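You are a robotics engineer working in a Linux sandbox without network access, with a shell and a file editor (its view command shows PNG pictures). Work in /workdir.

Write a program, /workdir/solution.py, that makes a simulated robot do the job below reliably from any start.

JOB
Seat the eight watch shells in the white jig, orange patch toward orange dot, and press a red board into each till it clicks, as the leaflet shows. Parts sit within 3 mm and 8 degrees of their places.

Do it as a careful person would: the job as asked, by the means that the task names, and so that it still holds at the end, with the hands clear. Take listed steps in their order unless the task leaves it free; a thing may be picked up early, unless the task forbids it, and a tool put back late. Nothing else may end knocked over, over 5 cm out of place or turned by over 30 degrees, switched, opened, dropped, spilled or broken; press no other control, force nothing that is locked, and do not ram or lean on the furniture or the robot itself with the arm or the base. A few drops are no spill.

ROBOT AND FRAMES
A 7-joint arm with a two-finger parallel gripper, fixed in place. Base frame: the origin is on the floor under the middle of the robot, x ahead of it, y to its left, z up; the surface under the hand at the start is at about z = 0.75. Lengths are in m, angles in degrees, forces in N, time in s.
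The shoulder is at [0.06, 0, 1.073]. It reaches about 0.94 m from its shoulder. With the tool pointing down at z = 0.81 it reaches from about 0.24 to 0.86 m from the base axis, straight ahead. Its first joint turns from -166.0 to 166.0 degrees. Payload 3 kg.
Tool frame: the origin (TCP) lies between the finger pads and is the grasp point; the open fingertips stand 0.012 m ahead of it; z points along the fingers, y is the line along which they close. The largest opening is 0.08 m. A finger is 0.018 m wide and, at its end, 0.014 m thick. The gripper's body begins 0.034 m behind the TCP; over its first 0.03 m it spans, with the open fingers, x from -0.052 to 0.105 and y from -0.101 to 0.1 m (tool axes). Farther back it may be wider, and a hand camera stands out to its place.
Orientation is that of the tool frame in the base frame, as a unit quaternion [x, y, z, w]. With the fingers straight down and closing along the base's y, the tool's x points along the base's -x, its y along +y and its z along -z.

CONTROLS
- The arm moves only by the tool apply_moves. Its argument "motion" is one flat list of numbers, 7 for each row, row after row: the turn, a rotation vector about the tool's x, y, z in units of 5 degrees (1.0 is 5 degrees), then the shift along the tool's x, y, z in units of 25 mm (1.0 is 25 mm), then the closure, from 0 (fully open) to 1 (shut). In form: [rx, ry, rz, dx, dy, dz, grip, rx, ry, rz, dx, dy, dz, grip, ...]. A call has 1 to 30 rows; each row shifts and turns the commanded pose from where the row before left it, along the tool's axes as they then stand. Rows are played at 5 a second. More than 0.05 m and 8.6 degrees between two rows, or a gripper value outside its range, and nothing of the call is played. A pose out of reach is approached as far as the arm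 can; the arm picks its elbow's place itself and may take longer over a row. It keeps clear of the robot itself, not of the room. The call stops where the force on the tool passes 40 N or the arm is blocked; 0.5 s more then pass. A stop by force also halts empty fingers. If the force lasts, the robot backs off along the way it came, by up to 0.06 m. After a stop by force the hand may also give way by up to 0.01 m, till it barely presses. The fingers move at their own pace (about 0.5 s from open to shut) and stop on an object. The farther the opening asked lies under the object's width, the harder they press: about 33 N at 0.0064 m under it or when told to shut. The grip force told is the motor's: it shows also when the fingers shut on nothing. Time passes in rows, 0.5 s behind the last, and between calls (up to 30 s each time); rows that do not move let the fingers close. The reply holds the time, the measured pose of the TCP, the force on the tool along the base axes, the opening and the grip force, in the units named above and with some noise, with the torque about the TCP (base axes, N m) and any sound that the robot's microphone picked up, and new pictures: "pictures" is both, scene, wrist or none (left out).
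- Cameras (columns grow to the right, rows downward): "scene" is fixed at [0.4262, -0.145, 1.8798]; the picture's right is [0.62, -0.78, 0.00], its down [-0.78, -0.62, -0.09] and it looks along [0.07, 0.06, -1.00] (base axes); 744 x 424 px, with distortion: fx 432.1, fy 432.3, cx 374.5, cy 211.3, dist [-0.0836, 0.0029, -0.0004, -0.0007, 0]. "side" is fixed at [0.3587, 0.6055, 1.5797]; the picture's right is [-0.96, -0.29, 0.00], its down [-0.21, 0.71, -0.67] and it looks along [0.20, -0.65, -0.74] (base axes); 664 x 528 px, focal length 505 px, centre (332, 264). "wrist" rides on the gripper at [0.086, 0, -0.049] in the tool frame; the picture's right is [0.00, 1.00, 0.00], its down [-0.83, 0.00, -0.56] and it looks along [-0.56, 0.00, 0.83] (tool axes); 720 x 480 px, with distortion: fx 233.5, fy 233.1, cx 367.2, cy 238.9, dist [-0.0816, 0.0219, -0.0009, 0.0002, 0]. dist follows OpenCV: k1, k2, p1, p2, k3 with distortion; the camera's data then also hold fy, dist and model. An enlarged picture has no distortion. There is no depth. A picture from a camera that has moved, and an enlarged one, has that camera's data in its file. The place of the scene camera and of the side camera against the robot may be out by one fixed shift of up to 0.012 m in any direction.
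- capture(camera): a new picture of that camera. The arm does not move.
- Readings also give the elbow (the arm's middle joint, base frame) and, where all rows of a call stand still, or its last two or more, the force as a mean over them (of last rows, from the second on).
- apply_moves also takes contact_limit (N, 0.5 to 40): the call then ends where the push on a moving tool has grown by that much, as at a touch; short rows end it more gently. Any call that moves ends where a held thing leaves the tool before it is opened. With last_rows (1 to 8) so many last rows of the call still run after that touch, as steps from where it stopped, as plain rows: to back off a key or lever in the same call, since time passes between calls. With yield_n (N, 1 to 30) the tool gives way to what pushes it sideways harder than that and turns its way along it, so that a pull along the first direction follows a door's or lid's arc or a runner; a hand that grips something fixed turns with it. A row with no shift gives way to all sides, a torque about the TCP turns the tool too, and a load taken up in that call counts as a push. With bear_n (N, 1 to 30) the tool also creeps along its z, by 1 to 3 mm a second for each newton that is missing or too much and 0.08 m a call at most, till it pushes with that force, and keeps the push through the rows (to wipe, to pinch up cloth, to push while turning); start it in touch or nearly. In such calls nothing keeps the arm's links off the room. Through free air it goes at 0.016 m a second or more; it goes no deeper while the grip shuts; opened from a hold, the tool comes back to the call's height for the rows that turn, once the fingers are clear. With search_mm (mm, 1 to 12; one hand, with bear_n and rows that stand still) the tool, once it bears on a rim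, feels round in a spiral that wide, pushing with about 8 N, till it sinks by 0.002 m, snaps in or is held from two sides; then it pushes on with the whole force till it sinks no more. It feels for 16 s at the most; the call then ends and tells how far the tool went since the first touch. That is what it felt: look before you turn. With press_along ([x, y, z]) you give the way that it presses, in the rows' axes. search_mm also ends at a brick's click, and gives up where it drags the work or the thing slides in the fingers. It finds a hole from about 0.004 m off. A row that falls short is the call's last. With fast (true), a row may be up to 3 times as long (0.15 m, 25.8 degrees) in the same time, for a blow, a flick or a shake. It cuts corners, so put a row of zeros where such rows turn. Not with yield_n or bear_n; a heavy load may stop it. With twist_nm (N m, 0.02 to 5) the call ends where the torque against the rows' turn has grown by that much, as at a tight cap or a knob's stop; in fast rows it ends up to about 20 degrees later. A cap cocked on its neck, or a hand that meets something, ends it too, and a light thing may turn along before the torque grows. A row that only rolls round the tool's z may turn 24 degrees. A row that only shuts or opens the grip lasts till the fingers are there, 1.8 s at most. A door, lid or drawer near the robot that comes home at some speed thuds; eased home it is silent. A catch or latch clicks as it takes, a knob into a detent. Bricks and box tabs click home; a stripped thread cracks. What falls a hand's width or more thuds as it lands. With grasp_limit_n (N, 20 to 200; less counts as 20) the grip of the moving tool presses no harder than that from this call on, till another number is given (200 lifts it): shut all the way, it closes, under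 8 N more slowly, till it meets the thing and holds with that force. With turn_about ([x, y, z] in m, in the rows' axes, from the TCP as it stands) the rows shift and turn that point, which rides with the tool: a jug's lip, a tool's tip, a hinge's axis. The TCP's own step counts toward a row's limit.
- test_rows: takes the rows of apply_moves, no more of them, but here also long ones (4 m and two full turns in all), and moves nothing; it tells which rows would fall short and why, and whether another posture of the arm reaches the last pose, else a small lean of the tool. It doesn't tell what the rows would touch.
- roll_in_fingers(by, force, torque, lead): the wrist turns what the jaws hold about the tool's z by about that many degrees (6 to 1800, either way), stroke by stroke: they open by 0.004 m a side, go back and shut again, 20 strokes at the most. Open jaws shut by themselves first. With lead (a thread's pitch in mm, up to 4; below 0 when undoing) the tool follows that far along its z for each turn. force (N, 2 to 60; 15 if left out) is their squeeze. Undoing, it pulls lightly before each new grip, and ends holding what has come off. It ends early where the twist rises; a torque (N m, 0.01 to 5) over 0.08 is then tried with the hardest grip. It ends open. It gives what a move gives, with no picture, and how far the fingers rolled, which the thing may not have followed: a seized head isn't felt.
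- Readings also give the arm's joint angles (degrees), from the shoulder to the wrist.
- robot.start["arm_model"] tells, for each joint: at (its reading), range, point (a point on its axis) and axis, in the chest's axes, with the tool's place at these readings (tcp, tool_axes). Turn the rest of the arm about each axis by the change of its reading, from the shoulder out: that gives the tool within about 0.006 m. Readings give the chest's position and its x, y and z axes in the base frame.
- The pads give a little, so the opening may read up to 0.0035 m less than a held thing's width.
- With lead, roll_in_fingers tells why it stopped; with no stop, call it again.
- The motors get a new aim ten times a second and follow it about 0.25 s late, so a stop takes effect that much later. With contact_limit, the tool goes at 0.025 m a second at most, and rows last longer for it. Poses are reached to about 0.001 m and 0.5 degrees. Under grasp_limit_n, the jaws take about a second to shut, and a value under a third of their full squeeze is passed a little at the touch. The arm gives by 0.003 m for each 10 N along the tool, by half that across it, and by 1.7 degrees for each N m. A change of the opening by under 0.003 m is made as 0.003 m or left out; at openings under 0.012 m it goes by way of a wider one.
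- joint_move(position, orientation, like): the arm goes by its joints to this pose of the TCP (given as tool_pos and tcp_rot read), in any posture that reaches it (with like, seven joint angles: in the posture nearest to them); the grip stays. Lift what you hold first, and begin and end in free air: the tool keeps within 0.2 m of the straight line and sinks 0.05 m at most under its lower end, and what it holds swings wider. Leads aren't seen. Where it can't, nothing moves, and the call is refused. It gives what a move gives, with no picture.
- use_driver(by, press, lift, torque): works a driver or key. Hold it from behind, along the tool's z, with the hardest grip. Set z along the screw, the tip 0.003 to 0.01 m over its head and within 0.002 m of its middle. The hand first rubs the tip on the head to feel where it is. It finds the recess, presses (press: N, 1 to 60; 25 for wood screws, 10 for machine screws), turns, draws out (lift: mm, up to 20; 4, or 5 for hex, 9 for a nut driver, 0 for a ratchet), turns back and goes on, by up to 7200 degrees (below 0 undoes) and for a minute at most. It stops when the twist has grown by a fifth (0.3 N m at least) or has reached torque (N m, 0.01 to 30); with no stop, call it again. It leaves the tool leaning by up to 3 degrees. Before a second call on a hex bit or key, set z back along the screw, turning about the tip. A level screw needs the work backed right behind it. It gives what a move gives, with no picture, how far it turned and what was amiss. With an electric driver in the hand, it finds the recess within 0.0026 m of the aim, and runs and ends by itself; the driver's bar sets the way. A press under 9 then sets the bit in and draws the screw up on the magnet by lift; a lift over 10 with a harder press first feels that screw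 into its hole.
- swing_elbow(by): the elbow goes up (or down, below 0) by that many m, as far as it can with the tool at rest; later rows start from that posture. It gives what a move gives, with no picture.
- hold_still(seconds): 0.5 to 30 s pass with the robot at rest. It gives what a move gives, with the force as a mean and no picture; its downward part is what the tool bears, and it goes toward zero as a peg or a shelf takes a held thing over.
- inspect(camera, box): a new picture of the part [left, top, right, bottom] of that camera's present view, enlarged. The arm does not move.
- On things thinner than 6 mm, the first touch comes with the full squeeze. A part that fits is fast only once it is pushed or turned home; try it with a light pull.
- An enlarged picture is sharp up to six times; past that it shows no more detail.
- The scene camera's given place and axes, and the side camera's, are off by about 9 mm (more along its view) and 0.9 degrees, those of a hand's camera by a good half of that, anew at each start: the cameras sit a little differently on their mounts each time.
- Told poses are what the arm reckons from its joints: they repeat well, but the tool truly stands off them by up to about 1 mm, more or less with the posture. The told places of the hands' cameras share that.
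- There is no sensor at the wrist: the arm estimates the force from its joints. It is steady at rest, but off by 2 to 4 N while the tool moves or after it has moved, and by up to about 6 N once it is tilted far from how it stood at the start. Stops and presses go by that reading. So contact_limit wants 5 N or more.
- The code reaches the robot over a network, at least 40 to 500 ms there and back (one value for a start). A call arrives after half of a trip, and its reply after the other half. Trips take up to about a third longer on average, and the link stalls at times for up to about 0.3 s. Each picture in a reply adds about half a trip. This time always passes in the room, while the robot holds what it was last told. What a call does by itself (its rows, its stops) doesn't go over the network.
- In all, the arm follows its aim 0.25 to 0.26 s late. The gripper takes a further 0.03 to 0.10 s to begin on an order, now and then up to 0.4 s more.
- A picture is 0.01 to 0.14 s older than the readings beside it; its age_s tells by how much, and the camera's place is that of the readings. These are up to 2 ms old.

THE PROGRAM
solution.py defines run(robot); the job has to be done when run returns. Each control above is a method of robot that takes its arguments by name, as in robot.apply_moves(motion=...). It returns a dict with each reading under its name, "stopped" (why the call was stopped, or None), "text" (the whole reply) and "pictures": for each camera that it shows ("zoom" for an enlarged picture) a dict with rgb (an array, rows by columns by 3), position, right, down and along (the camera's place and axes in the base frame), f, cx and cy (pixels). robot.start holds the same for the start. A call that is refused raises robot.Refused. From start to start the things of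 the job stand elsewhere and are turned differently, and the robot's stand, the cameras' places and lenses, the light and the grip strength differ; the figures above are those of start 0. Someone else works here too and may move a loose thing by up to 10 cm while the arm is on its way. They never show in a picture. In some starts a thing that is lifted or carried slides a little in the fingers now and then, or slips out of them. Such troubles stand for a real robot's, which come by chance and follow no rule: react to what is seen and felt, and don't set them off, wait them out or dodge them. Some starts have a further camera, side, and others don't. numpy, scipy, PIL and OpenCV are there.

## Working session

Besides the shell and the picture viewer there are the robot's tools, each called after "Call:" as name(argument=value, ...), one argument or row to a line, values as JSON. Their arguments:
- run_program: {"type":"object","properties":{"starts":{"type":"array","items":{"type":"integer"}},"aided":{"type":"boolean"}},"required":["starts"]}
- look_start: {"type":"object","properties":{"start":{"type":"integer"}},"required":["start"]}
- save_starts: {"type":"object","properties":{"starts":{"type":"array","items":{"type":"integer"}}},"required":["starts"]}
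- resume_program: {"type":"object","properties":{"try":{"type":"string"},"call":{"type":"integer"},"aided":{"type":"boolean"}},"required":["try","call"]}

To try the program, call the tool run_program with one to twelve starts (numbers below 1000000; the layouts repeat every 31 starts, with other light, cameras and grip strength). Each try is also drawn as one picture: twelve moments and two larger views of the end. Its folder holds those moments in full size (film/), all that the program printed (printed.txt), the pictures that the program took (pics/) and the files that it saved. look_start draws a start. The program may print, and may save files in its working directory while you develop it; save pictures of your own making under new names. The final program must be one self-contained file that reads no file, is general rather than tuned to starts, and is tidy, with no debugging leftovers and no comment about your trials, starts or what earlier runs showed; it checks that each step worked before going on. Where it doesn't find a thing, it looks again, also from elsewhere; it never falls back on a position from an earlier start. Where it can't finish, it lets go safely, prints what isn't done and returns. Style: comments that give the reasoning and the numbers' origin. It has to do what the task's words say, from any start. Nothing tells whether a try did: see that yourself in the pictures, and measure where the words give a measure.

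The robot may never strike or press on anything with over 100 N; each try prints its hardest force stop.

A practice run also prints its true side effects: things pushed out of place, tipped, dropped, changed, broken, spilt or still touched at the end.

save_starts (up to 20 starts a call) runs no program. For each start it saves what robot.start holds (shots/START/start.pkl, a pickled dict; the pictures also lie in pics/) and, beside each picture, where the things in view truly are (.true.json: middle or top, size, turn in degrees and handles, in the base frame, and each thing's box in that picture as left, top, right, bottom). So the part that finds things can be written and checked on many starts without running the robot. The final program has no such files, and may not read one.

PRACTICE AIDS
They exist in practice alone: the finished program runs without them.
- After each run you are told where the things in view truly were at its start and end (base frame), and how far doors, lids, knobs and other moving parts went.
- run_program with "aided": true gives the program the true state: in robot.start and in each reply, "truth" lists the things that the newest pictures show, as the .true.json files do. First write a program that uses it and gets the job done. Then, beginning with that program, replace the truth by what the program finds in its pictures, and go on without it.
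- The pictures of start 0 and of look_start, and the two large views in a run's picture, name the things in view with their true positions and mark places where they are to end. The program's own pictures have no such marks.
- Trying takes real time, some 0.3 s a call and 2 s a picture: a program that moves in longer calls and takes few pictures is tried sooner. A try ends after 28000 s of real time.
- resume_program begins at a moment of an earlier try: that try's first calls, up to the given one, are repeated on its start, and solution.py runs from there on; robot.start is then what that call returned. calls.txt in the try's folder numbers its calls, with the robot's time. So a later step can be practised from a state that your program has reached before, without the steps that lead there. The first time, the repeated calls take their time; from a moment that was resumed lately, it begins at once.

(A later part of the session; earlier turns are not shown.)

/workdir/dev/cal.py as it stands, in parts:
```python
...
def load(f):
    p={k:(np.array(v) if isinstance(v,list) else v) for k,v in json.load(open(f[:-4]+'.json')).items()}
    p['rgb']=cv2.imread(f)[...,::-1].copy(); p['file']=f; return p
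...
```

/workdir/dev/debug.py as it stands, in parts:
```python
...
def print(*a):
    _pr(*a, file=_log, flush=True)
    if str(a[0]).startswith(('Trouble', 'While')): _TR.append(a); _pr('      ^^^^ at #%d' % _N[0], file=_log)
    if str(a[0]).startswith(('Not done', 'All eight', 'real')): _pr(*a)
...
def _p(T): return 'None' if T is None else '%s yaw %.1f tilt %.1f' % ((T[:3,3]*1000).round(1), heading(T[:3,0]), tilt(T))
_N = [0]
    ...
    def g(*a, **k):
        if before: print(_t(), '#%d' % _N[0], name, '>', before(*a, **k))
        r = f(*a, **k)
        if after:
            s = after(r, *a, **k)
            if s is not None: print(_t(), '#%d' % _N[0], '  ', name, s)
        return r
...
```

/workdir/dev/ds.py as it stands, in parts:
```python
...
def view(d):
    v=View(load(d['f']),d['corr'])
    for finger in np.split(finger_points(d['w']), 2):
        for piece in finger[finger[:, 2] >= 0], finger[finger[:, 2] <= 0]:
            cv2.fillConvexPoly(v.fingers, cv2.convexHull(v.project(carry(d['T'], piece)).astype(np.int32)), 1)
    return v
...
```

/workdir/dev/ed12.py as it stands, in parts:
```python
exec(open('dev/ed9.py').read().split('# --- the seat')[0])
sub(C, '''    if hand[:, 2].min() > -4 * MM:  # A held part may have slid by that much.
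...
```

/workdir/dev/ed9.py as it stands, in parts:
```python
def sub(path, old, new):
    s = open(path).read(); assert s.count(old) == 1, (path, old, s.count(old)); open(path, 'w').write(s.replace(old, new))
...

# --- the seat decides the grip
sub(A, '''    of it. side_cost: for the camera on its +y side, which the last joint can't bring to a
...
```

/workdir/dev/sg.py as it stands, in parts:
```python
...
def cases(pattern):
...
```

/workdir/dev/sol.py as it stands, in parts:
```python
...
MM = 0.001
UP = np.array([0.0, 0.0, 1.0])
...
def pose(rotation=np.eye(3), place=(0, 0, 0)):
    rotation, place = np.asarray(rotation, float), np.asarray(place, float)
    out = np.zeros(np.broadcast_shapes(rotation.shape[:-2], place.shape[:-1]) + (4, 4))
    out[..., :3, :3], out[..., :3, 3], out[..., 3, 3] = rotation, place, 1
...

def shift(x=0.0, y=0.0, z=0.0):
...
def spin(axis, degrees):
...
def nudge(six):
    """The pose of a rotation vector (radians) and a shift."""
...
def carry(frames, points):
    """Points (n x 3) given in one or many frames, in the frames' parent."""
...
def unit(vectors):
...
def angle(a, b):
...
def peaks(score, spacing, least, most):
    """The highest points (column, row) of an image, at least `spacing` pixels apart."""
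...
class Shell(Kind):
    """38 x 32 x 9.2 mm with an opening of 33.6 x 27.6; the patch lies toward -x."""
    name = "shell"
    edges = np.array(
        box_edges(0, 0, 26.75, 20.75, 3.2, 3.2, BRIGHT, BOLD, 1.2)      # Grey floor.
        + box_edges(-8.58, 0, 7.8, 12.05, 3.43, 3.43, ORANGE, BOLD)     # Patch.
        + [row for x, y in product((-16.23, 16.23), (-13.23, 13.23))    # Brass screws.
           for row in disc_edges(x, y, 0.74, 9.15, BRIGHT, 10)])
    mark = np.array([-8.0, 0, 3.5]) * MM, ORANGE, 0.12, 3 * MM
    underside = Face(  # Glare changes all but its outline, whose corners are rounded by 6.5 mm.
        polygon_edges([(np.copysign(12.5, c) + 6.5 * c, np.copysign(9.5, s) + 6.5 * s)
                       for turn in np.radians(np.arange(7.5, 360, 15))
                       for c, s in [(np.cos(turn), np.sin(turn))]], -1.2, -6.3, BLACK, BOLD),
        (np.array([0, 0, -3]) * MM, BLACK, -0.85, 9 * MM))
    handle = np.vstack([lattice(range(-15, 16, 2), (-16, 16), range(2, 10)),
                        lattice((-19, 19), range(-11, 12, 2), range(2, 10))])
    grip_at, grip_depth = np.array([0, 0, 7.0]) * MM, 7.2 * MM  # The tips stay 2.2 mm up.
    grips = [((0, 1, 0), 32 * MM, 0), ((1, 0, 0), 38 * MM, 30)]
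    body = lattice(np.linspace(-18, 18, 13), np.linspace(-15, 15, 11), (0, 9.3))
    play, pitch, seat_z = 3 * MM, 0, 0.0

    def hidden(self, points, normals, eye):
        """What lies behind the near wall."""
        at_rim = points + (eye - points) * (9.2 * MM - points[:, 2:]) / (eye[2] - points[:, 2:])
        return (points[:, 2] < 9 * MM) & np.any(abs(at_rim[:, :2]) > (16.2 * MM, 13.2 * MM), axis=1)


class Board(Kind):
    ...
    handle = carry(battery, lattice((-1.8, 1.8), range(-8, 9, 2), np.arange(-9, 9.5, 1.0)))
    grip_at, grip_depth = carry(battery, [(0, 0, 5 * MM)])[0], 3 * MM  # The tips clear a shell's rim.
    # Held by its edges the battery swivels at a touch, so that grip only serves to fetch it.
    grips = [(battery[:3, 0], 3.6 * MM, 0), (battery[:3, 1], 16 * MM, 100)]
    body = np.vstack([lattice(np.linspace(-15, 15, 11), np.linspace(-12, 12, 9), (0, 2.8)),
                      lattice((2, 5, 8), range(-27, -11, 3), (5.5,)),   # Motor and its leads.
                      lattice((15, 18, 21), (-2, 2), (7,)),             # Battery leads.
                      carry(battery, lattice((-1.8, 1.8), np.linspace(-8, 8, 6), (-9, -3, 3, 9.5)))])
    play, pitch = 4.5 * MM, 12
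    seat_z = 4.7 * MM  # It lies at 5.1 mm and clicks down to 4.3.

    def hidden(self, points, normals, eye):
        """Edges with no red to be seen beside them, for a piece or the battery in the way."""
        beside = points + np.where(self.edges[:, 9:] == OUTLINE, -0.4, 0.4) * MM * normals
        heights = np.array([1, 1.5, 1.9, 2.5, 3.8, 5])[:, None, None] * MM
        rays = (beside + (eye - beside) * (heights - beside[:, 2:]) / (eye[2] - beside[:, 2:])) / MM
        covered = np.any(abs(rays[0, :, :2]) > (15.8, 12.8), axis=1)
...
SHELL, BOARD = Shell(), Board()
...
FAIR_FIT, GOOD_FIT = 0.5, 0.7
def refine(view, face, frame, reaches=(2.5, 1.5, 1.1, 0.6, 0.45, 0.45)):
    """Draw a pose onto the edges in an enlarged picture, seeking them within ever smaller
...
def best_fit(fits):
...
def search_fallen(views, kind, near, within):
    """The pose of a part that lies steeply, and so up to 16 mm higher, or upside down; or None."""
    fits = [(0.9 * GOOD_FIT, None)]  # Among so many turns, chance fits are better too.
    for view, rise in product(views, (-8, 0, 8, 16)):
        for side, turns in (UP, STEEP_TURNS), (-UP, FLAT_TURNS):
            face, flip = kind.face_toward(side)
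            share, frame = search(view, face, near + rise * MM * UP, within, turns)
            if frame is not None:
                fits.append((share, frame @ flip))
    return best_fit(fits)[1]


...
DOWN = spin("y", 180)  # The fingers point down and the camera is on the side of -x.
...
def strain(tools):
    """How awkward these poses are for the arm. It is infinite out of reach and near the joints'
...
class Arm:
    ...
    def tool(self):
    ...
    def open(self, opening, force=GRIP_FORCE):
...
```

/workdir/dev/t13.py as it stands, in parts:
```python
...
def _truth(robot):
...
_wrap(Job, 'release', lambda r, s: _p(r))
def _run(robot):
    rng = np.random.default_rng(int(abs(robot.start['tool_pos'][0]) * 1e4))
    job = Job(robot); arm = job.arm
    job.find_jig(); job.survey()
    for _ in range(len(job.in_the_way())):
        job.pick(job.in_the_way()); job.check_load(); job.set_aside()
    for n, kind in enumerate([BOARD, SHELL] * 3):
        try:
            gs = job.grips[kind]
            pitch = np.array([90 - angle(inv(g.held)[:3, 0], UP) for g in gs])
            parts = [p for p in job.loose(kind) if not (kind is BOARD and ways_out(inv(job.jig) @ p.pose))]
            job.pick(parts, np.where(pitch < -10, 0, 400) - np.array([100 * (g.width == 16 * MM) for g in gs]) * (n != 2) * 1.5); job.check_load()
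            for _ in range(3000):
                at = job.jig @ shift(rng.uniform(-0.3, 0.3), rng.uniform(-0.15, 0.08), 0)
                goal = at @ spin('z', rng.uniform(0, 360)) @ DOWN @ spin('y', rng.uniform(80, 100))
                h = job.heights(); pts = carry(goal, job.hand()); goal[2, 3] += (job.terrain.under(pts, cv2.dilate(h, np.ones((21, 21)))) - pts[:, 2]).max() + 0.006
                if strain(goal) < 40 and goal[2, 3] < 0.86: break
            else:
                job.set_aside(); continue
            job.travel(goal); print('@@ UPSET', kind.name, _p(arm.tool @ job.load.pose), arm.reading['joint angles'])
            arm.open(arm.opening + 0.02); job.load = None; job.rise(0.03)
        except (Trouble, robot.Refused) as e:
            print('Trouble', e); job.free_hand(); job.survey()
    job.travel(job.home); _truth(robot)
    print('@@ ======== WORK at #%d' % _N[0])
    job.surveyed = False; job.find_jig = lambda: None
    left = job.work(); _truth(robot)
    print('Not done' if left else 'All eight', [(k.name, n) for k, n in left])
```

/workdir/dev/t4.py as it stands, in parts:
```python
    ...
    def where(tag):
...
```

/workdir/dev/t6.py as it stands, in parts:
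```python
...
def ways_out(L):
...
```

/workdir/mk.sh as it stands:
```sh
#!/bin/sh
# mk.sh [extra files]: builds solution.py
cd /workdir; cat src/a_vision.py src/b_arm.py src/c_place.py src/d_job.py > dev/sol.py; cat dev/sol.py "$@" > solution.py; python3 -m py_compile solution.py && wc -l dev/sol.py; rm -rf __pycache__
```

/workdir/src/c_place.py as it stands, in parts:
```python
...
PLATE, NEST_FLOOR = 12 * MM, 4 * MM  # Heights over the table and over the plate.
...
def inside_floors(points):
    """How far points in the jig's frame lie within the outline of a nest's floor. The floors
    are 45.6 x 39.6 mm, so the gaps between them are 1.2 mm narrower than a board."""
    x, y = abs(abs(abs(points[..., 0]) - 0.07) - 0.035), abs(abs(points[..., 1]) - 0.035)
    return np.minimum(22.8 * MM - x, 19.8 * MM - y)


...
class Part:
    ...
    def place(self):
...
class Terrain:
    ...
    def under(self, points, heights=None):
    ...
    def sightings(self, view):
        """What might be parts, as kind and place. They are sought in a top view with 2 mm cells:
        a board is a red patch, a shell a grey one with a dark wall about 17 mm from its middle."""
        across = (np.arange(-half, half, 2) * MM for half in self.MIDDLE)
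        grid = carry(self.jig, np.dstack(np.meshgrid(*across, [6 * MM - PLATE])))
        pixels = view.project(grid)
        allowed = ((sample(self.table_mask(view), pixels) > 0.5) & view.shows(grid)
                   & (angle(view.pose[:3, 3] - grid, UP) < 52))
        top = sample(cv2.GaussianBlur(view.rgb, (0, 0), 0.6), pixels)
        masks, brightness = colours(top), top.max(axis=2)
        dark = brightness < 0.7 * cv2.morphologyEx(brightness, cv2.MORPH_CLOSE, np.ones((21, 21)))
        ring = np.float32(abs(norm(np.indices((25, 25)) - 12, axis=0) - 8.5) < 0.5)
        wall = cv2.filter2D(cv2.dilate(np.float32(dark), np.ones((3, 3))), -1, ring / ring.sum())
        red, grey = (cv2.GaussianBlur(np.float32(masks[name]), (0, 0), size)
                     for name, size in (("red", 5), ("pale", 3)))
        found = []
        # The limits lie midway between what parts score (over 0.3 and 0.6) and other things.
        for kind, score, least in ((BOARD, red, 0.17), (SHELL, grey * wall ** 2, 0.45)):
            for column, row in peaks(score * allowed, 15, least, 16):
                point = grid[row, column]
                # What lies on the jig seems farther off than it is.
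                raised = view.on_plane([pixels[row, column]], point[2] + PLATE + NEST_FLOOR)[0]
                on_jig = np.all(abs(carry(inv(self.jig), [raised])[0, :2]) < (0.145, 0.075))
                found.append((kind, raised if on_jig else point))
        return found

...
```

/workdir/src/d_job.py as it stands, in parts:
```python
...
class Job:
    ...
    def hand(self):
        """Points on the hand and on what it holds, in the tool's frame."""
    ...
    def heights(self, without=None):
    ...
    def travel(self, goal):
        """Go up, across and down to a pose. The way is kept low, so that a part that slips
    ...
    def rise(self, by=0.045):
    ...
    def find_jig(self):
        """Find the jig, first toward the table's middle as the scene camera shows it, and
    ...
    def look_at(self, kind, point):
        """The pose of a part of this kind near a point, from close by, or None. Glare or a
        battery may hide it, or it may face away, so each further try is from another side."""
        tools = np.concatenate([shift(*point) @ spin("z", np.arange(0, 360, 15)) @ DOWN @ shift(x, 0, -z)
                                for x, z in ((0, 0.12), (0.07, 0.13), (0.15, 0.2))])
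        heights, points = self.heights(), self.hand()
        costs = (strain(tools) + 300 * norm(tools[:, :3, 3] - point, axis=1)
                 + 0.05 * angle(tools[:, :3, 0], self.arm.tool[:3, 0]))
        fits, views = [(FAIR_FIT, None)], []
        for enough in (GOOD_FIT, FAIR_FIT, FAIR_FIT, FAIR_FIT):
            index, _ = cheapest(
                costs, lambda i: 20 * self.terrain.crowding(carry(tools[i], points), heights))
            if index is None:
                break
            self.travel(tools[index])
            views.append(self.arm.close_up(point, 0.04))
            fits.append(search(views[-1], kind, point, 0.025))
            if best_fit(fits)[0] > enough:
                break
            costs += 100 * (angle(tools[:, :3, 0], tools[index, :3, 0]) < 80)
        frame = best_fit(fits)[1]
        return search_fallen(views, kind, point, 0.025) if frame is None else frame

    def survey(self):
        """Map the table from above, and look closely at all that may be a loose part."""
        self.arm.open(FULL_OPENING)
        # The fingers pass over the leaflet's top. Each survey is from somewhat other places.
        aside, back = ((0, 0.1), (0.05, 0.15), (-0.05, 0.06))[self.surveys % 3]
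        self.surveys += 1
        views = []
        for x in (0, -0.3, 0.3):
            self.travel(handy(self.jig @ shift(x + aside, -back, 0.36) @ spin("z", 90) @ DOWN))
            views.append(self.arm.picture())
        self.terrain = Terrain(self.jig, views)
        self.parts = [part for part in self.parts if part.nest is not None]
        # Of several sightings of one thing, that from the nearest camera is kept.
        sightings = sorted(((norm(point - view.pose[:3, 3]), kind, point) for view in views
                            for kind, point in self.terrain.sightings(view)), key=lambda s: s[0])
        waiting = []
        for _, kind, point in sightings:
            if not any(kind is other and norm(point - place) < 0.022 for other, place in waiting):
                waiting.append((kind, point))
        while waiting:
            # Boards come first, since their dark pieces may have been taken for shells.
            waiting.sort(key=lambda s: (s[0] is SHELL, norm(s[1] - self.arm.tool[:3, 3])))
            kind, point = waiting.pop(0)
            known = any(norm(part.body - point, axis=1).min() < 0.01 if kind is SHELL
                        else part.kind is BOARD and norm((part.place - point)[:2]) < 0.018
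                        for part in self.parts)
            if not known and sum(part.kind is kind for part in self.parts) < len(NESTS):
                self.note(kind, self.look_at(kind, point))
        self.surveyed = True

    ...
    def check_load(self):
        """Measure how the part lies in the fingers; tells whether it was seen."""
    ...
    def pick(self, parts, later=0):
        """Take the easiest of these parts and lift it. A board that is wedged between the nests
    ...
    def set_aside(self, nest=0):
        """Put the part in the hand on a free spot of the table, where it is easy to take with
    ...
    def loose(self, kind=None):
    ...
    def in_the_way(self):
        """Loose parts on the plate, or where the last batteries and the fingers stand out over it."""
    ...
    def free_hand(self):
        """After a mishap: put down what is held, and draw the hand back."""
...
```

View /tmp/m.png

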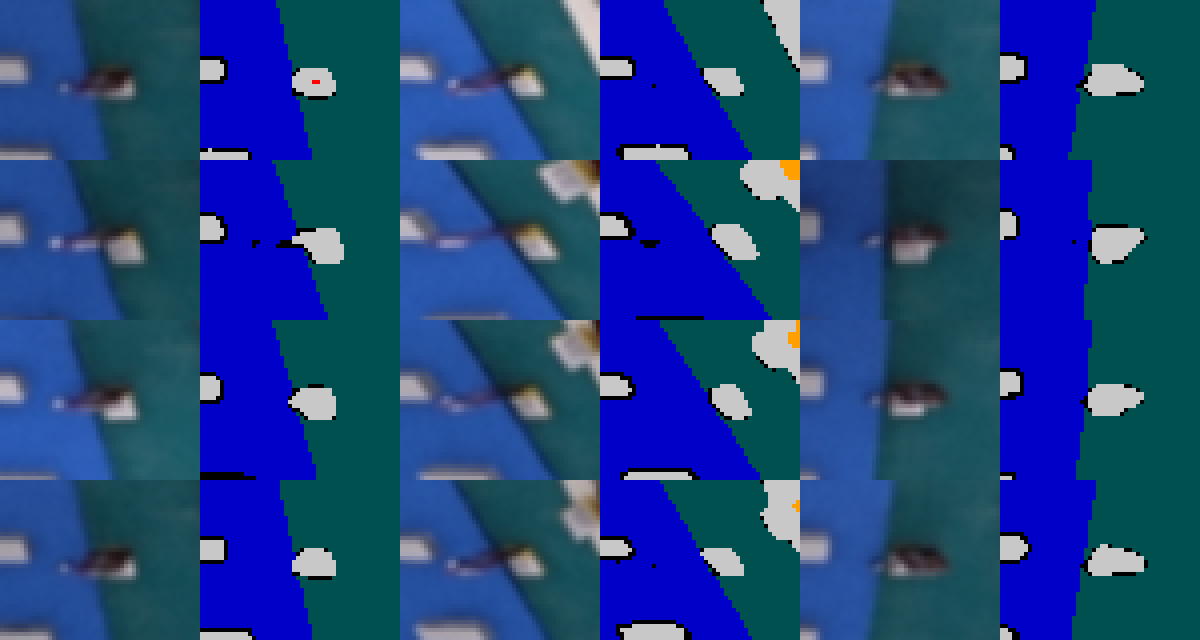

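```bash
cd /workdir && cat > dev/ed13.py <<'EOF'
exec(open('dev/ed9.py').read().split('# --- the seat')[0])
sub(A, '''    nest's floor.
''', '''    nest's floor. sure_fit: a share of edges midway between a fallen one's and the best that
    chance gives among all turns.
''')
sub(A, 'play, pitch, seat_z = 3 * MM, 0, 0.0', 'play, pitch, seat_z, sure_fit = 3 * MM, 0, 0.0, 0.78')
sub(A, 'play, pitch = 4.5 * MM, 12', 'play, pitch, sure_fit = 4.5 * MM, 12, 0.65')
sub(A, '''    fits = [(0.9 * GOOD_FIT, None)]  # Among so many turns, chance fits are better too.
''', '''    fits = [(kind.sure_fit, None)]
''')
sub(A, '''    frame = best_fit(fits)[1]
    if frame is not None:
        # A flat thing looks nearly the same with its normal mirrored in the line of sight.
        sight = unit(view.pose[:3, 3] - frame[:3, 3]) @ frame[:3, :3]
        mirror = unit(np.cross(UP, sight)) * 2 * np.radians(angle(UP, sight))
        fits += [refine(view, face, frame @ nudge([*turn, 0, 0, 0])) for turn in (0 * UP, mirror)]
        fits.append(refine(view, face, best_fit(fits)[1]))  # The distance settles slowest.
    return best_fit(fits)
''', '''    frame = best_fit(fits)[1]
    if frame is None or norm((frame[:3, 3] - near)[:2]) > within + 5 * MM:  # That is a neighbour.
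        return 0.0, None
    # A flat thing looks nearly the same with its normal mirrored in the line of sight.
    sight = unit(view.pose[:3, 3] - frame[:3, 3]) @ frame[:3, :3]
    mirror = unit(np.cross(UP, sight)) * 2 * np.radians(angle(UP, sight))
    fits += [refine(view, face, frame @ nudge([*turn, 0, 0, 0])) for turn in (0 * UP, mirror)]
    fits.append(refine(view, face, best_fit(fits)[1]))  # The distance settles slowest.
    return best_fit(fits)
''')
sub(C, '''        """What might be parts, as kind and place. They are sought in a top view with 2 mm cells:
        a board is a red patch, a shell a grey one with a dark wall about 17 mm from its middle."""''',
'''        """What might be parts, as rank, kind and place. They are sought in a top view with 2 mm
        cells: a board is a red patch, a shell a grey one that is dark about 17 mm from its middle.
        One that stands on edge is just a grey patch where the ground should be bare. Each rank
        also takes in pieces of what the ranks before it find."""''')
sub(C, '''        found = []
        # The limits lie midway between what parts score (over 0.3 and 0.6) and other things.
        for kind, score, least in ((BOARD, red, 0.17), (SHELL, grey * wall ** 2, 0.45)):
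            for column, row in peaks(score * allowed, 15, least, 16):
''', '''        stray = grey * (cv2.dilate(self.under(grid), np.ones((15, 15))) < self.table + 5 * MM)
        # The limits lie midway between what parts score (over 0.3, 0.6, 0.7) and other things.
        signs = (BOARD, red, 0.17), (SHELL, grey * wall ** 2, 0.5), (BOARD, stray, 0.5), (SHELL, stray, 0.5)
        found = []
        for rank, (kind, score, least) in enumerate(signs):
            for column, row in peaks(score * allowed, 15, least, 30):
''')
sub(C, 'found.append((kind, raised if on_jig else point))', 'found.append((rank, kind, raised if on_jig else point))')
sub(D, '''        sightings = sorted(((norm(point - view.pose[:3, 3]), kind, point) for view in views
                            for kind, point in self.terrain.sightings(view)), key=lambda s: s[0])
        waiting = []
        for _, kind, point in sightings:
            if not any(kind is other and norm(point - place) < 0.022 for other, place in waiting):
                waiting.append((kind, point))
        while waiting:
            # Boards come first, since their dark pieces may have been taken for shells.
            waiting.sort(key=lambda s: (s[0] is SHELL, norm(s[1] - self.arm.tool[:3, 3])))
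            kind, point = waiting.pop(0)
            known = any(norm(part.body - point, axis=1).min() < 0.01 if kind is SHELL
''', '''        sightings = sorted(((norm(point - view.pose[:3, 3]), rank, kind, point) for view in views
                            for rank, kind, point in self.terrain.sightings(view)), key=lambda s: s[0])
        waiting = []
        for _, rank, kind, point in sightings:
            if not any(rank == other and norm(point - place) < 0.022 for other, _, place in waiting):
                waiting.append((rank, kind, point))
        while waiting:
            waiting.sort(key=lambda s: (s[0], norm(s[2] - self.arm.tool[:3, 3])))
            rank, kind, point = waiting.pop(0)
            known = any(norm(part.body - point, axis=1).min() < 0.01 if rank
''')
EOF
python3 dev/ed13.py && cat src/a_vision.py src/b_arm.py src/c_place.py src/d_job.py > dev/sol.py && cat > dev/sg2.py <<'EOF'
import sys, re; sys.path.insert(0, '/workdir/dev')
from sg import *
import sol
_pk = sol.peaks; S = []
def pk(score, *a):
    r = _pk(score, *a); S.extend(float(score[y, x]) for x, y in r); return r
sol.peaks = pk
for run, k, t, vs, parts, fallen in cases(sys.argv[1]):
    out = []
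    for v in vs:
        S.clear()
        for (rank, kind, p), s in zip(t.sightings(v), S):
            if rank == 2:
                d = min(norm(q.body - p, axis=1).min() for q in parts)
                if d >= 0.01: out.append((round(s, 2), p[:2].round(3).tolist(), round(d * 1000)))
    print(run[5:], k, len(t.blue), t.leaflet is not None, out)
EOF
python3 dev/sg2.py 'runs/045_*'
```

```text
045_start1 0 2 True [(0.69, [0.369, 0.689], 246), (0.69, [0.401, 0.689], 226), (0.69, [0.433, 0.689], 210), (0.69, [0.465, 0.689], 196), (0.69, [0.497, 0.689], 188), (0.67, [0.551, 0.689], 185), (0.62, [0.595, 0.689], 195), (0.57, [0.339, 0.687], 266), (0.57, [0.719, 0.689], 241), (0.57, [0.771, 0.689], 262), (0.52, [0.649, 0.687], 210), (0.8, [0.389, -0.589], 256), (0.8, [0.421, -0.589], 241), (0.79, [0.465, -0.589], 225), (0.59, [0.667, -0.587], 196), (0.58, [0.337, -0.585], 283), (0.57, [0.495, -0.587], 217), (0.57, [0.527, -0.587], 215), (0.57, [0.561, -0.587], 218), (0.57, [0.607, -0.587], 223), (0.57, [0.763, -0.587], 185), (0.57, [0.813, -0.587], 198)]
045_start1 1 2 True [(0.85, [0.696, -0.161], 87), (0.58, [0.474, 0.103], 20), (0.88, [0.391, 0.693], 236), (0.8, [0.349, 0.691], 262), (0.8, [0.421, 0.691], 218), (0.8, [0.453, 0.691], 203), (0.8, [0.485, 0.691], 193), (0.8, [0.315, 0.689], 285), (0.69, [0.515, 0.689], 186), (0.69, [0.547, 0.689], 186), (0.69, [0.581, 0.689], 191), (0.69, [0.615, 0.689], 201), (0.61, [0.476, 0.105], 19), (0.57, [0.669, 0.687], 218), (0.56, [0.705, 0.687], 234), (0.52, [0.279, 0.682], 310), (0.9, [0.694, -0.159], 86), (0.64, [0.472, 0.101], 21), (0.57, [0.291, -0.587], 351), (0.57, [0.323, -0.587], 336), (0.57, [0.355, -0.587], 322), (0.57, [0.387, -0.587], 311), (0.57, [0.419, -0.587], 303), (0.57, [0.451, -0.587], 299), (0.57, [0.637, -0.587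], 207), (0.57, [0.535, -0.587], 270), (0.56, [0.485, -0.587], 298), (0.54, [0.729, -0.587], 183), (0.54, [0.683, -0.587], 191), (0.51, [0.595, -0.587], 230)]
045_start1 2 2 True [(0.83, [0.696, -0.159], 94), (0.57, [0.381, 0.689], 543), (0.57, [0.413, 0.689], 534), (0.57, [0.445, 0.689], 526), (0.57, [0.477, 0.689], 520), (0.57, [0.509, 0.689], 516), (0.57, [0.541, 0.689], 514), (0.57, [0.575, 0.689], 513), (0.57, [0.607, 0.689], 514), (0.57, [0.641, 0.689], 513), (0.57, [0.673, 0.689], 513), (0.57, [0.761, 0.689], 523), (0.57, [0.799, 0.689], 532), (0.57, [0.831, 0.689], 541), (0.57, [0.865, 0.689], 553), (0.57, [0.705, 0.689], 515), (0.53, [0.911, 0.689], 572), (0.88, [0.431, -0.591], 537), (0.88, [0.463, -0.591], 530), (0.88, [0.535, -0.591], 519), (0.87, [0.495, -0.591], 525), (0.84, [0.696, -0.161], 96), (0.73, [0.565, -0.589], 512), (0.72, [0.615, -0.589], 507), (0.69, [0.389, -0.587], 545), (0.67, [0.651, -0.587], 505)]
045_start1 3 2 True [(0.84, [0.696, -0.161], 96), (0.84, [0.868, 0.273], 230), (0.81, [0.898, 0.283], 261), (0.8, [0.664, -0.115], 43), (0.69, [0.381, 0.689], 543), (0.69, [0.413, 0.689], 534), (0.69, [0.445, 0.689], 526), (0.69, [0.477, 0.689], 520), (0.69, [0.511, 0.689], 516), (0.68, [0.573, 0.689], 513), (0.61, [0.755, 0.689], 522), (0.57, [0.345, 0.687], 554), (0.57, [0.819, 0.689], 537), (0.57, [0.619, 0.687], 511), (0.55, [0.543, 0.687], 512), (0.54, [0.653, 0.687], 511), (0.85, [0.694, -0.159], 93), (0.8, [0.421, -0.589], 537), (0.8, [0.453, -0.589], 530), (0.78, [0.383, -0.589], 549), (0.73, [0.485, -0.589], 524), (0.69, [0.349, -0.587], 559), (0.57, [0.515, -0.587], 519), (0.57, [0.547, -0.587], 513), (0.57, [0.583, -0.587], 508), (0.57, [0.755, -0.587], 516), (0.57, [0.797, -0.587], 526)]
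045_start1 4 2 True [(0.85, [0.696, -0.161], 96), (0.88, [0.367, 0.693], 552), (0.88, [0.399, 0.693], 542), (0.88, [0.431, 0.693], 533), (0.8, [0.461, 0.691], 525), (0.8, [0.493, 0.691], 520), (0.8, [0.311, 0.689], 570), (0.69, [0.523, 0.689], 515), (0.69, [0.555, 0.689], 513), (0.69, [0.615, 0.689], 513), (0.57, [0.723, 0.689], 517), (0.55, [0.645, 0.687], 511), (0.54, [0.585, 0.687], 511), (0.53, [0.679, 0.687], 511), (0.52, [0.279, 0.682], 580), (0.52, [0.668, -0.115], 44), (0.86, [0.696, -0.157], 93), (0.57, [0.295, -0.587], 582), (0.57, [0.327, -0.587], 568), (0.57, [0.359, -0.587], 555), (0.57, [0.391, -0.587], 544), (0.57, [0.423, -0.587], 535), (0.57, [0.455, -0.587], 528), (0.57, [0.489, -0.587], 522), (0.57, [0.527, -0.587], 517), (0.56, [0.621, -0.587], 505), (0.55, [0.655, -0.587], 505), (0.53, [0.733, -0.587], 513), (0.51, [0.575, -0.587], 509), (0.51, [0.693, -0.587], 508)]
045_start1 5 2 True [(0.84, [0.696, -0.159], 94), (0.57, [0.383, 0.689], 543), (0.57, [0.415, 0.689], 533), (0.57, [0.447, 0.689], 525), (0.57, [0.479, 0.689], 520), (0.57, [0.511, 0.689], 516), (0.57, [0.543, 0.689], 514), (0.57, [0.577, 0.689], 513), (0.57, [0.609, 0.689], 513), (0.57, [0.645, 0.689], 513), (0.57, [0.677, 0.689], 513), (0.57, [0.715, 0.689], 516), (0.57, [0.775, 0.689], 526), (0.57, [0.873, 0.689], 556), (0.56, [0.811, 0.689], 535), (0.51, [0.909, 0.689], 571), (0.88, [0.445, -0.591], 534), (0.88, [0.477, -0.591], 528), (0.87, [0.535, -0.591], 519), (0.85, [0.696, -0.161], 96), (0.82, [0.567, -0.591], 514), (0.8, [0.409, -0.589], 541), (0.76, [0.597, -0.589], 508), (0.72, [0.649, -0.589], 507), (0.58, [0.731, -0.587], 512), (0.58, [0.377, -0.585], 547), (0.57, [0.679, -0.587], 506)]
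045_start1 6 2 True [(0.83, [0.696, -0.159], 94), (0.77, [0.664, -0.115], 43), (0.69, [0.385, 0.689], 542), (0.69, [0.417, 0.689], 533), (0.69, [0.449, 0.689], 525), (0.69, [0.483, 0.689], 519), (0.69, [0.515, 0.689], 515), (0.57, [0.347, 0.687], 554), (0.57, [0.545, 0.687], 512), (0.56, [0.657, 0.687], 511), (0.56, [0.577, 0.687], 511), (0.55, [0.609, 0.687], 511), (0.54, [0.693, 0.687], 512), (0.53, [0.807, 0.687], 532), (0.86, [0.696, -0.159], 94), (0.74, [0.407, -0.589], 541), (0.73, [0.459, -0.589], 529), (0.69, [0.493, -0.589], 523), (0.69, [0.535, -0.589], 517), (0.68, [0.351, -0.587], 558), (0.58, [0.657, -0.587], 505), (0.57, [0.565, -0.587], 510), (0.57, [0.597, -0.587], 506), (0.57, [0.711, -0.587], 510), (0.57, [0.807, -0.587], 529), (0.57, [0.749, -0.587], 515)]
045_start2 0 2 True [(0.6, [0.948, 0.293], 256), (0.6, [0.918, 0.282], 229), (0.8, [0.441, 0.692], 303), (0.8, [0.473, 0.692], 295), (0.79, [0.505, 0.692], 286), (0.77, [0.563, 0.692], 273), (0.69, [0.411, 0.69], 309), (0.69, [0.713, 0.69], 259), (0.69, [0.681, 0.69], 255), (0.68, [0.747, 0.69], 267), (0.68, [0.595, 0.69], 263), (0.65, [0.849, 0.69], 314), (0.64, [0.649, 0.69], 255), (0.57, [0.795, 0.69], 286), (0.57, [0.881, 0.69], 334), (0.8, [0.459, -0.588], 334), (0.8, [0.493, -0.588], 312), (0.8, [0.529, -0.588], 291), (0.69, [0.413, -0.586], 346), (0.69, [0.559, -0.586], 270), (0.69, [0.657, -0.586], 196), (0.67, [0.591, -0.586], 244), (0.6, [0.713, -0.584], 164), (0.59, [0.623, -0.586], 219), (0.57, [0.745, -0.584], 153), (0.57, [0.777, -0.584], 145), (0.57, [0.809, -0.584], 142), (0.57, [0.841, -0.584], 146), (0.57, [0.875, -0.584], 158)]
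045_start2 1 2 True [(0.93, [0.451, 0.696], 304), (0.93, [0.483, 0.696], 297), (0.88, [0.403, 0.694], 315), (0.88, [0.513, 0.694], 292), (0.88, [0.547, 0.694], 279), (0.86, [0.585, 0.694], 270), (0.8, [0.615, 0.692], 261), (0.8, [0.363, 0.689], 326), (0.77, [0.653, 0.692], 257), (0.69, [0.741, 0.69], 266), (0.69, [0.709, 0.69], 258), (0.57, [0.781, 0.69], 280), (0.69, [0.859, -0.586], 154), (0.66, [0.395, -0.586], 319), (0.64, [0.461, -0.586], 306), (0.64, [0.509, -0.586], 301), (0.6, [0.335, -0.585], 340), (0.59, [0.427, -0.586], 311), (0.57, [0.889, -0.584], 164), (0.57, [0.691, -0.584], 174), (0.57, [0.723, -0.584], 160), (0.57, [0.755, -0.584], 150), (0.57, [0.787, -0.584], 144), (0.57, [0.819, -0.584], 143)]
045_start2 2 2 True [(0.69, [0.461, 0.692], 298), (0.69, [0.493, 0.692], 292), (0.69, [0.525, 0.692], 285), (0.69, [0.557, 0.692], 275), (0.69, [0.603, 0.692], 264), (0.69, [0.879, 0.692], 335), (0.65, [0.835, 0.692], 308), (0.65, [0.963, 0.693], 394), (0.58, [0.427, 0.69], 305), (0.57, [0.911, 0.692], 356), (0.57, [0.669, 0.69], 255), (0.57, [0.701, 0.69], 257), (0.56, [0.751, 0.69], 269), (0.52, [0.633, 0.69], 256), (0.88, [0.505, -0.588], 306), (0.88, [0.537, -0.588], 290), (0.88, [0.569, -0.588], 263), (0.88, [0.611, -0.588], 230), (0.8, [0.467, -0.586], 305), (0.8, [0.641, -0.586], 207), (0.8, [0.675, -0.586], 185), (0.69, [0.705, -0.584], 167), (0.69, [0.769, -0.584], 147), (0.68, [0.737, -0.584], 155), (0.57, [0.799, -0.582], 140), (0.57, [0.831, -0.582], 142), (0.57, [0.863, -0.582], 150), (0.57, [0.895, -0.582], 165), (0.51, [0.437, -0.58], 303)]
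045_start3 0 2 True [(0.57, [0.642, 0.489], 14), (0.75, [-0.057, 0.776], 260), (0.69, [0.225, 1.059], 234), (0.65, [-0.094, 0.736], 283), (0.64, [0.145, 0.976], 206), (0.57, [-0.034, 0.795], 249), (0.57, [-0.012, 0.818], 240), (0.57, [0.011, 0.841], 233), (0.57, [0.033, 0.864], 227), (0.57, [0.056, 0.886], 223), (0.57, [0.078, 0.909], 218), (0.57, [0.101, 0.932], 214), (0.57, [0.648, 0.483], 15), (0.56, [0.248, 1.079], 247), (0.56, [0.167, 0.998], 207), (0.52, [0.193, 1.024], 214), (0.52, [-0.116, 0.708], 301), (0.8, [0.81, -0.163], 209), (0.8, [0.849, -0.123], 196), (0.8, [0.872, -0.1], 195), (0.71, [0.894, -0.077], 200), (0.69, [0.917, -0.055], 209), (0.69, [0.939, -0.032], 220), (0.69, [0.968, -0.004], 202), (0.69, [0.997, 0.026], 184), (0.61, [0.781, -0.185], 221), (0.6, [1.021, 0.053], 173), (0.57, [0.637, 0.495], 14), (0.57, [1.044, 0.076], 171), (0.57, [1.066, 0.098], 174), (0.57, [1.089, 0.121], 182), (0.57, [1.114, 0.147], 196), (0.57, [1.137, 0.169], 213)]
045_start3 1 2 True [(0.68, [0.929, 0.196], 11), (0.56, [0.57, 0.762], 184), (0.88, [-0.078, 0.757], 274), (0.88, [-0.056, 0.78], 261), (0.88, [-0.106, 0.729], 294), (0.81, [-0.025, 0.811], 247), (0.78, [0.038, 0.871], 228), (0.73, [-0.127, 0.702], 311), (0.73, [0.015, 0.848], 234), (0.71, [0.06, 0.893], 223), (0.71, [0.118, 0.951], 212), (0.65, [0.186, 1.02], 214), (0.63, [0.097, 0.927], 215), (0.57, [0.141, 0.971], 207), (0.56, [0.163, 0.994], 207), (0.52, [-0.15, 0.674], 333), (0.69, [0.786, -0.187], 224), (0.69, [0.81, -0.163], 209), (0.69, [0.838, -0.134], 198), (0.57, [0.755, -0.215], 245), (0.57, [0.858, -0.111], 193), (0.57, [0.88, -0.089], 194), (0.57, [0.903, -0.066], 201), (0.57, [0.925, -0.043], 211), (0.57, [0.948, -0.021], 215), (0.57, [0.97, 0.002], 197), (0.57, [0.993, 0.025], 183), (0.57, [1.017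, 0.049], 174), (0.57, [1.04, 0.071], 170), (0.57, [1.062, 0.094], 173), (0.57, [1.085, 0.117], 180), (0.57, [1.107, 0.14], 191), (0.57, [1.13, 0.162], 207)]
045_start3 2 2 True [(0.99, [0.387, 0.402], 25), (1.0, [0.694, 0.776], 226), (1.0, [0.671, 0.799], 238), (0.99, [0.388, 0.403], 23), (0.69, [0.227, 1.061], 234), (0.68, [0.139, 0.973], 209), (0.66, [0.094, 0.927], 218), (0.64, [-0.023, 0.81], 273), (0.64, [0.28, 1.115], 277), (0.61, [-0.057, 0.776], 304), (0.6, [-0.088, 0.742], 337), (0.57, [0.204, 1.038], 221), (0.57, [0.251, 1.085], 251), (0.57, [0.117, 0.95], 213), (0.57, [-0.001, 0.832], 255), (0.57, [0.022, 0.855], 240), (0.57, [0.045, 0.878], 229), (0.57, [0.069, 0.902], 221), (0.57, [0.177, 1.011], 211), (0.57, [0.306, 1.14], 302), (0.99, [0.388, 0.401], 26), (0.9, [0.867, -0.107], 197), (0.88, [0.89, -0.085], 200), (0.88, [0.913, -0.062], 208), (0.88, [0.935, -0.039], 218), (0.8, [0.843, -0.128], 197), (0.8, [0.955, -0.016], 212), (0.8, [0.977, 0.006], 195), (0.8, [1.001, 0.03], 182), (0.74, [1.024, 0.053], 174), (0.69, [1.055, 0.087], 171), (0.64, [0.819, -0.147], 199), (0.57, [1.075, 0.11], 175), (0.57, [1.097, 0.132], 185), (0.57, [1.12, 0.155], 199)]
045_start3 3 2 True [(0.99, [0.387, 0.402], 25), (0.51, [0.896, 0.415], 176), (0.98, [0.385, 0.403], 23), (0.75, [-0.05, 0.783], 331), (0.71, [-0.025, 0.808], 305), (0.68, [0.187, 1.021], 214), (0.66, [0.119, 0.95], 210), (0.66, [-0.094, 0.736], 382), (0.66, [0.095, 0.926], 216), (0.61, [0.146, 0.977], 206), (0.58, [-0.071, 0.759], 355), (0.57, [-0.002, 0.828], 282), (0.57, [0.021, 0.851], 262), (0.57, [0.043, 0.873], 244), (0.57, [0.066, 0.896], 230), (0.57, [0.218, 1.049], 226), (0.57, [0.241, 1.072], 241), (0.53, [-0.115, 0.709], 408), (0.98, [0.387, 0.399], 27), (0.8, [0.814, -0.158], 207), (0.8, [0.836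, -0.136], 198), (0.8, [0.859, -0.113], 195), (0.8, [0.882, -0.09], 196), (0.69, [0.904, -0.068], 203), (0.69, [0.791, -0.178], 217), (0.69, [0.927, -0.045], 213), (0.69, [0.952, -0.019], 215), (0.66, [1.018, 0.05], 173), (0.61, [1.073, 0.105], 176), (0.57, [0.972, 0.003], 196), (0.57, [0.994, 0.026], 183), (0.57, [1.042, 0.074], 170), (0.57, [1.097, 0.13], 186), (0.57, [1.123, 0.155], 201), (0.57, [1.145, 0.178], 219)]
045_start3 4 2 True [(0.69, [0.932, 0.196], 12), (0.62, [0.563, 0.746], 174), (0.88, [-0.099, 0.736], 556), (0.88, [-0.075, 0.76], 544), (0.88, [-0.051, 0.784], 534), (0.84, [-0.119, 0.713], 566), (0.79, [-0.022, 0.811], 523), (0.76, [0.039, 0.872], 514), (0.75, [0.014, 0.847], 516), (0.7, [0.063, 0.896], 514), (0.69, [-0.143, 0.683], 579), (0.58, [0.1, 0.93], 511), (0.57, [0.122, 0.953], 511), (0.57, [0.145, 0.976], 512), (0.56, [0.167, 0.998], 515), (0.69, [0.779, -0.194], 229), (0.69, [0.801, -0.171], 214), (0.69, [0.825, -0.147], 202), (0.69, [0.852, -0.12], 195), (0.69, [1.106, 0.135], 191), (0.57, [0.755, -0.215], 245), (0.57, [0.872, -0.097], 193), (0.57, [0.894, -0.075], 198), (0.57, [0.917, -0.052], 207), (0.57, [0.939, -0.029], 218), (0.57, [1.001, 0.033], 179), (0.57, [1.024, 0.056], 172), (0.57, [1.048, 0.08], 170), (0.57, [1.071, 0.103], 175), (0.57, [1.126, 0.158], 204), (0.55, [0.973, 0.005], 195)]
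045_start4 0 2 True [(0.95, [0.451, 0.34], 39), (0.54, [0.877, -0.245], 208), (0.52, [0.847, -0.235], 181), (0.96, [0.449, 0.338], 41), (0.8, [0.427, 0.644], 285), (0.69, [0.387, 0.642], 294), (0.69, [0.467, 0.642], 275), (0.68, [0.557, 0.641], 256), (0.66, [0.499, 0.641], 267), (0.57, [0.357, 0.64], 304), (0.57, [0.619, 0.641], 248), (0.8, [0.412, -0.638], 172), (0.8, [0.446, -0.638], 168), (0.69, [0.37, -0.636], 179), (0.69, [0.476, -0.636], 168), (0.69, [0.534, -0.637], 156), (0.68, [0.574, -0.637], 150), (0.52, [0.332, -0.632], 191), (0.51, [0.652, -0.635], 166)]
045_start4 1 2 True [(0.88, [0.417, 0.646], 288), (0.85, [0.359, 0.644], 302), (0.8, [0.447, 0.644], 281), (0.8, [0.479, 0.644], 273), (0.8, [0.511, 0.643], 267), (0.74, [0.315, 0.64], 313), (0.69, [0.541, 0.641], 259), (0.69, [0.611, 0.641], 248), (0.57, [0.641, 0.639], 246), (0.55, [0.571, 0.639], 251), (0.53, [0.679, 0.639], 252), (0.51, [0.723, 0.639], 264), (0.57, [0.302, -0.636], 211), (0.57, [0.334, -0.636], 194), (0.57, [0.366, -0.636], 180), (0.57, [0.398, -0.636], 172), (0.57, [0.43, -0.636], 167), (0.57, [0.462, -0.636], 166), (0.57, [0.628, -0.637], 159), (0.57, [0.664, -0.637], 174), (0.56, [0.714, -0.637], 198), (0.52, [0.496, -0.637], 169), (0.5, [0.798, -0.637], 255)]
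045_start4 2 2 True [(0.51, [0.916, 0.235], 330), (0.63, [0.413, 0.642], 286), (0.59, [0.445, 0.642], 279), (0.57, [0.479, 0.642], 271), (0.57, [0.513, 0.641], 265), (0.57, [0.547, 0.641], 263), (0.57, [0.579, 0.641], 263), (0.57, [0.619, 0.641], 267), (0.57, [0.699, 0.641], 291), (0.57, [0.793, 0.641], 342), (0.57, [0.663, 0.641], 278), (0.54, [0.383, 0.64], 291), (0.53, [0.745, 0.641], 314), (0.53, [0.839, 0.641], 374), (0.88, [0.468, -0.64], 171), (0.88, [0.502, -0.641], 177), (0.83, [0.43, -0.638], 169), (0.8, [0.532, -0.639], 186), (0.8, [0.564, -0.639], 202), (0.69, [0.594, -0.637], 219), (0.69, [0.658, -0.637], 262), (0.69, [0.626, -0.637], 240), (0.63, [0.4, -0.634], 170), (0.57, [0.704, -0.635], 296), (0.57, [0.736, -0.635], 322)]
045_start4 3 2 True [(0.65, [0.859, -0.237], 189), (0.8, [0.421, 0.644], 286), (0.8, [0.459, 0.644], 279), (0.69, [0.385, 0.642], 293), (0.69, [0.489, 0.641], 269), (0.69, [0.559, 0.641], 263), (0.67, [0.521, 0.641], 265), (0.62, [0.615, 0.641], 266), (0.6, [0.763, 0.641], 324), (0.58, [0.703, 0.641], 293), (0.57, [0.671, 0.641], 280), (0.57, [0.355, 0.64], 300), (0.69, [0.37, -0.636], 179), (0.69, [0.402, -0.636], 172), (0.69, [0.434, -0.636], 167), (0.69, [0.466, -0.636], 167), (0.69, [0.498, -0.637], 173), (0.69, [0.53, -0.637], 184), (0.57, [0.61, -0.635], 228), (0.55, [0.566, -0.635], 200), (0.52, [0.676, -0.635], 274), (0.52, [0.332, -0.632], 191)]
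```

```bash
cd /workdir && cat > dev/ed14.py <<'EOF'
exec(open('dev/ed9.py').read().split('# --- the seat')[0])
sub(C, '''        grid = carry(self.jig, np.dstack(np.meshgrid(*across, [6 * MM - PLATE])))
''', '''        local = np.dstack(np.meshgrid(*across, [6 * MM - PLATE]))
        grid = carry(self.jig, local)
''')
sub(C, '''        # The limits lie midway between what parts score (over 0.3, 0.6, 0.7) and other things.
        signs = (BOARD, red, 0.17), (SHELL, grey * wall ** 2, 0.5), (BOARD, stray, 0.5), (SHELL, stray, 0.5)
''', '''        stray *= np.all(abs(local[..., :2]) < (0.55, 0.21), axis=2)  # The table's edges are grey too.
        # The limits lie between what parts score (over 0.3, 0.6 and 0.8) and other things.
        signs = (BOARD, red, 0.17), (SHELL, grey * wall ** 2, 0.5), (BOARD, stray, 0.7), (SHELL, stray, 0.7)
''')
EOF
python3 dev/ed14.py
python3 - <<'EOF'
s = open('/workdir/dev/t13.py').read()
s = s[:s.index('def _run(robot):')] + '''def _run(robot):
    rng = np.random.default_rng(int(abs(robot.start['tool_pos'][0]) * 1e4))
    job = Job(robot); arm = job.arm
    job.find_jig(); job.survey()
    def tidy():
        for _ in range(16):
            todo = job.in_the_way() + [p for p in job.loose() if p.fallen]
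            if not todo: break
            try:
                job.pick(todo); job.check_load(); job.set_aside()
            except (Trouble, robot.Refused) as e:
                print('Trouble', e); job.free_hand(); job.survey()
                if len(_TR) > 14: break
    tidy()
    for cycle in range(3):
        for n, kind in enumerate([BOARD, BOARD, SHELL, BOARD] * 2):
            try:
                gs = job.grips[kind]
                pitch = np.array([90 - angle(inv(g.held)[:3, 0], UP) for g in gs])
                outward = np.array([inv(g.held)[0, 0] < 0 for g in gs]) | (kind is SHELL)
                parts = [p for p in job.loose(kind) if not p.fallen and not (kind is BOARD and ways_out(inv(job.jig) @ p.pose))]
                if not parts: continue
                job.pick(parts, np.where((pitch < -10) & outward, 0, 400) - np.array([150 * (g.width == 16 * MM) for g in gs])); job.check_load()
                h = cv2.dilate(job.heights(), np.ones((21, 21)))
                for _ in range(3000):
                    at = job.jig @ shift(rng.uniform(-0.35, 0.35), rng.uniform(-0.15, 0.08), 0)
                    goal = at @ spin('z', rng.uniform(0, 360)) @ DOWN @ spin('y', rng.uniform(85, 110) if kind is SHELL else rng.uniform(65, 100))
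                    pts = carry(goal, job.hand()); goal[2, 3] += (job.terrain.under(pts, h) - pts[:, 2]).max() + 0.006
                    if strain(goal) < 40 and goal[2, 3] < (0.87 if kind is SHELL else 0.83): break
                else:
                    job.set_aside(); continue
                job.travel(goal); print('@@ UPSET', kind.name, _p(arm.tool @ job.load.pose), 'xz %.2f' % (arm.tool @ job.load.pose)[2, 0])
                arm.open(arm.opening + 0.02); job.load = None; job.rise(0.03)
            except (Trouble, robot.Refused) as e:
                print('Trouble (upsetting)', e); job.free_hand(); job.survey()
        job.travel(job.home); _truth(robot)
        print('@@ ======== WORK at #%d' % _N[0])
        job.survey(); tidy()
        if len(job.parts) < 16: job.survey(); tidy()
        job.travel(job.home); print('@@ ======== WORK DONE', len(job.parts)); _truth(robot)
        if len(_TR) > 14: break
'''
open('/workdir/dev/t14.py', 'w').write(s)
EOF
./mk.sh dev/debug.py dev/t6.py dev/t11.py dev/t14.py; python3 dev/sg2.py 'runs/045_*' | cut -c1-200
```

```text
1690 dev/sol.py
045_start1 0 2 True []
045_start1 1 2 True [(0.85, [0.696, -0.161], 87), (0.9, [0.694, -0.159], 86)]
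045_start1 2 2 True [(0.83, [0.696, -0.159], 94), (0.84, [0.696, -0.161], 96)]
045_start1 3 2 True [(0.84, [0.696, -0.161], 96), (0.8, [0.664, -0.115], 43), (0.85, [0.694, -0.159], 93)]
045_start1 4 2 True [(0.85, [0.696, -0.161], 96), (0.86, [0.696, -0.157], 93)]
045_start1 5 2 True [(0.84, [0.696, -0.159], 94), (0.85, [0.696, -0.161], 96)]
045_start1 6 2 True [(0.83, [0.696, -0.159], 94), (0.77, [0.664, -0.115], 43), (0.86, [0.696, -0.159], 94)]
045_start2 0 2 True []
045_start2 1 2 True []
045_start2 2 2 True []
045_start3 0 2 True []
045_start3 1 2 True []
045_start3 2 2 True [(0.99, [0.387, 0.402], 25), (0.99, [0.388, 0.403], 23), (0.99, [0.388, 0.401], 26)]
045_start3 3 2 True [(0.99, [0.387, 0.402], 25), (0.98, [0.385, 0.403], 23), (0.98, [0.387, 0.399], 27)]
045_start3 4 2 True []
045_start4 0 2 True [(0.95, [0.451, 0.34], 39), (0.96, [0.449, 0.338], 41)]
045_start4 1 2 True []
045_start4 2 2 True []
045_start4 3 2 True []
```

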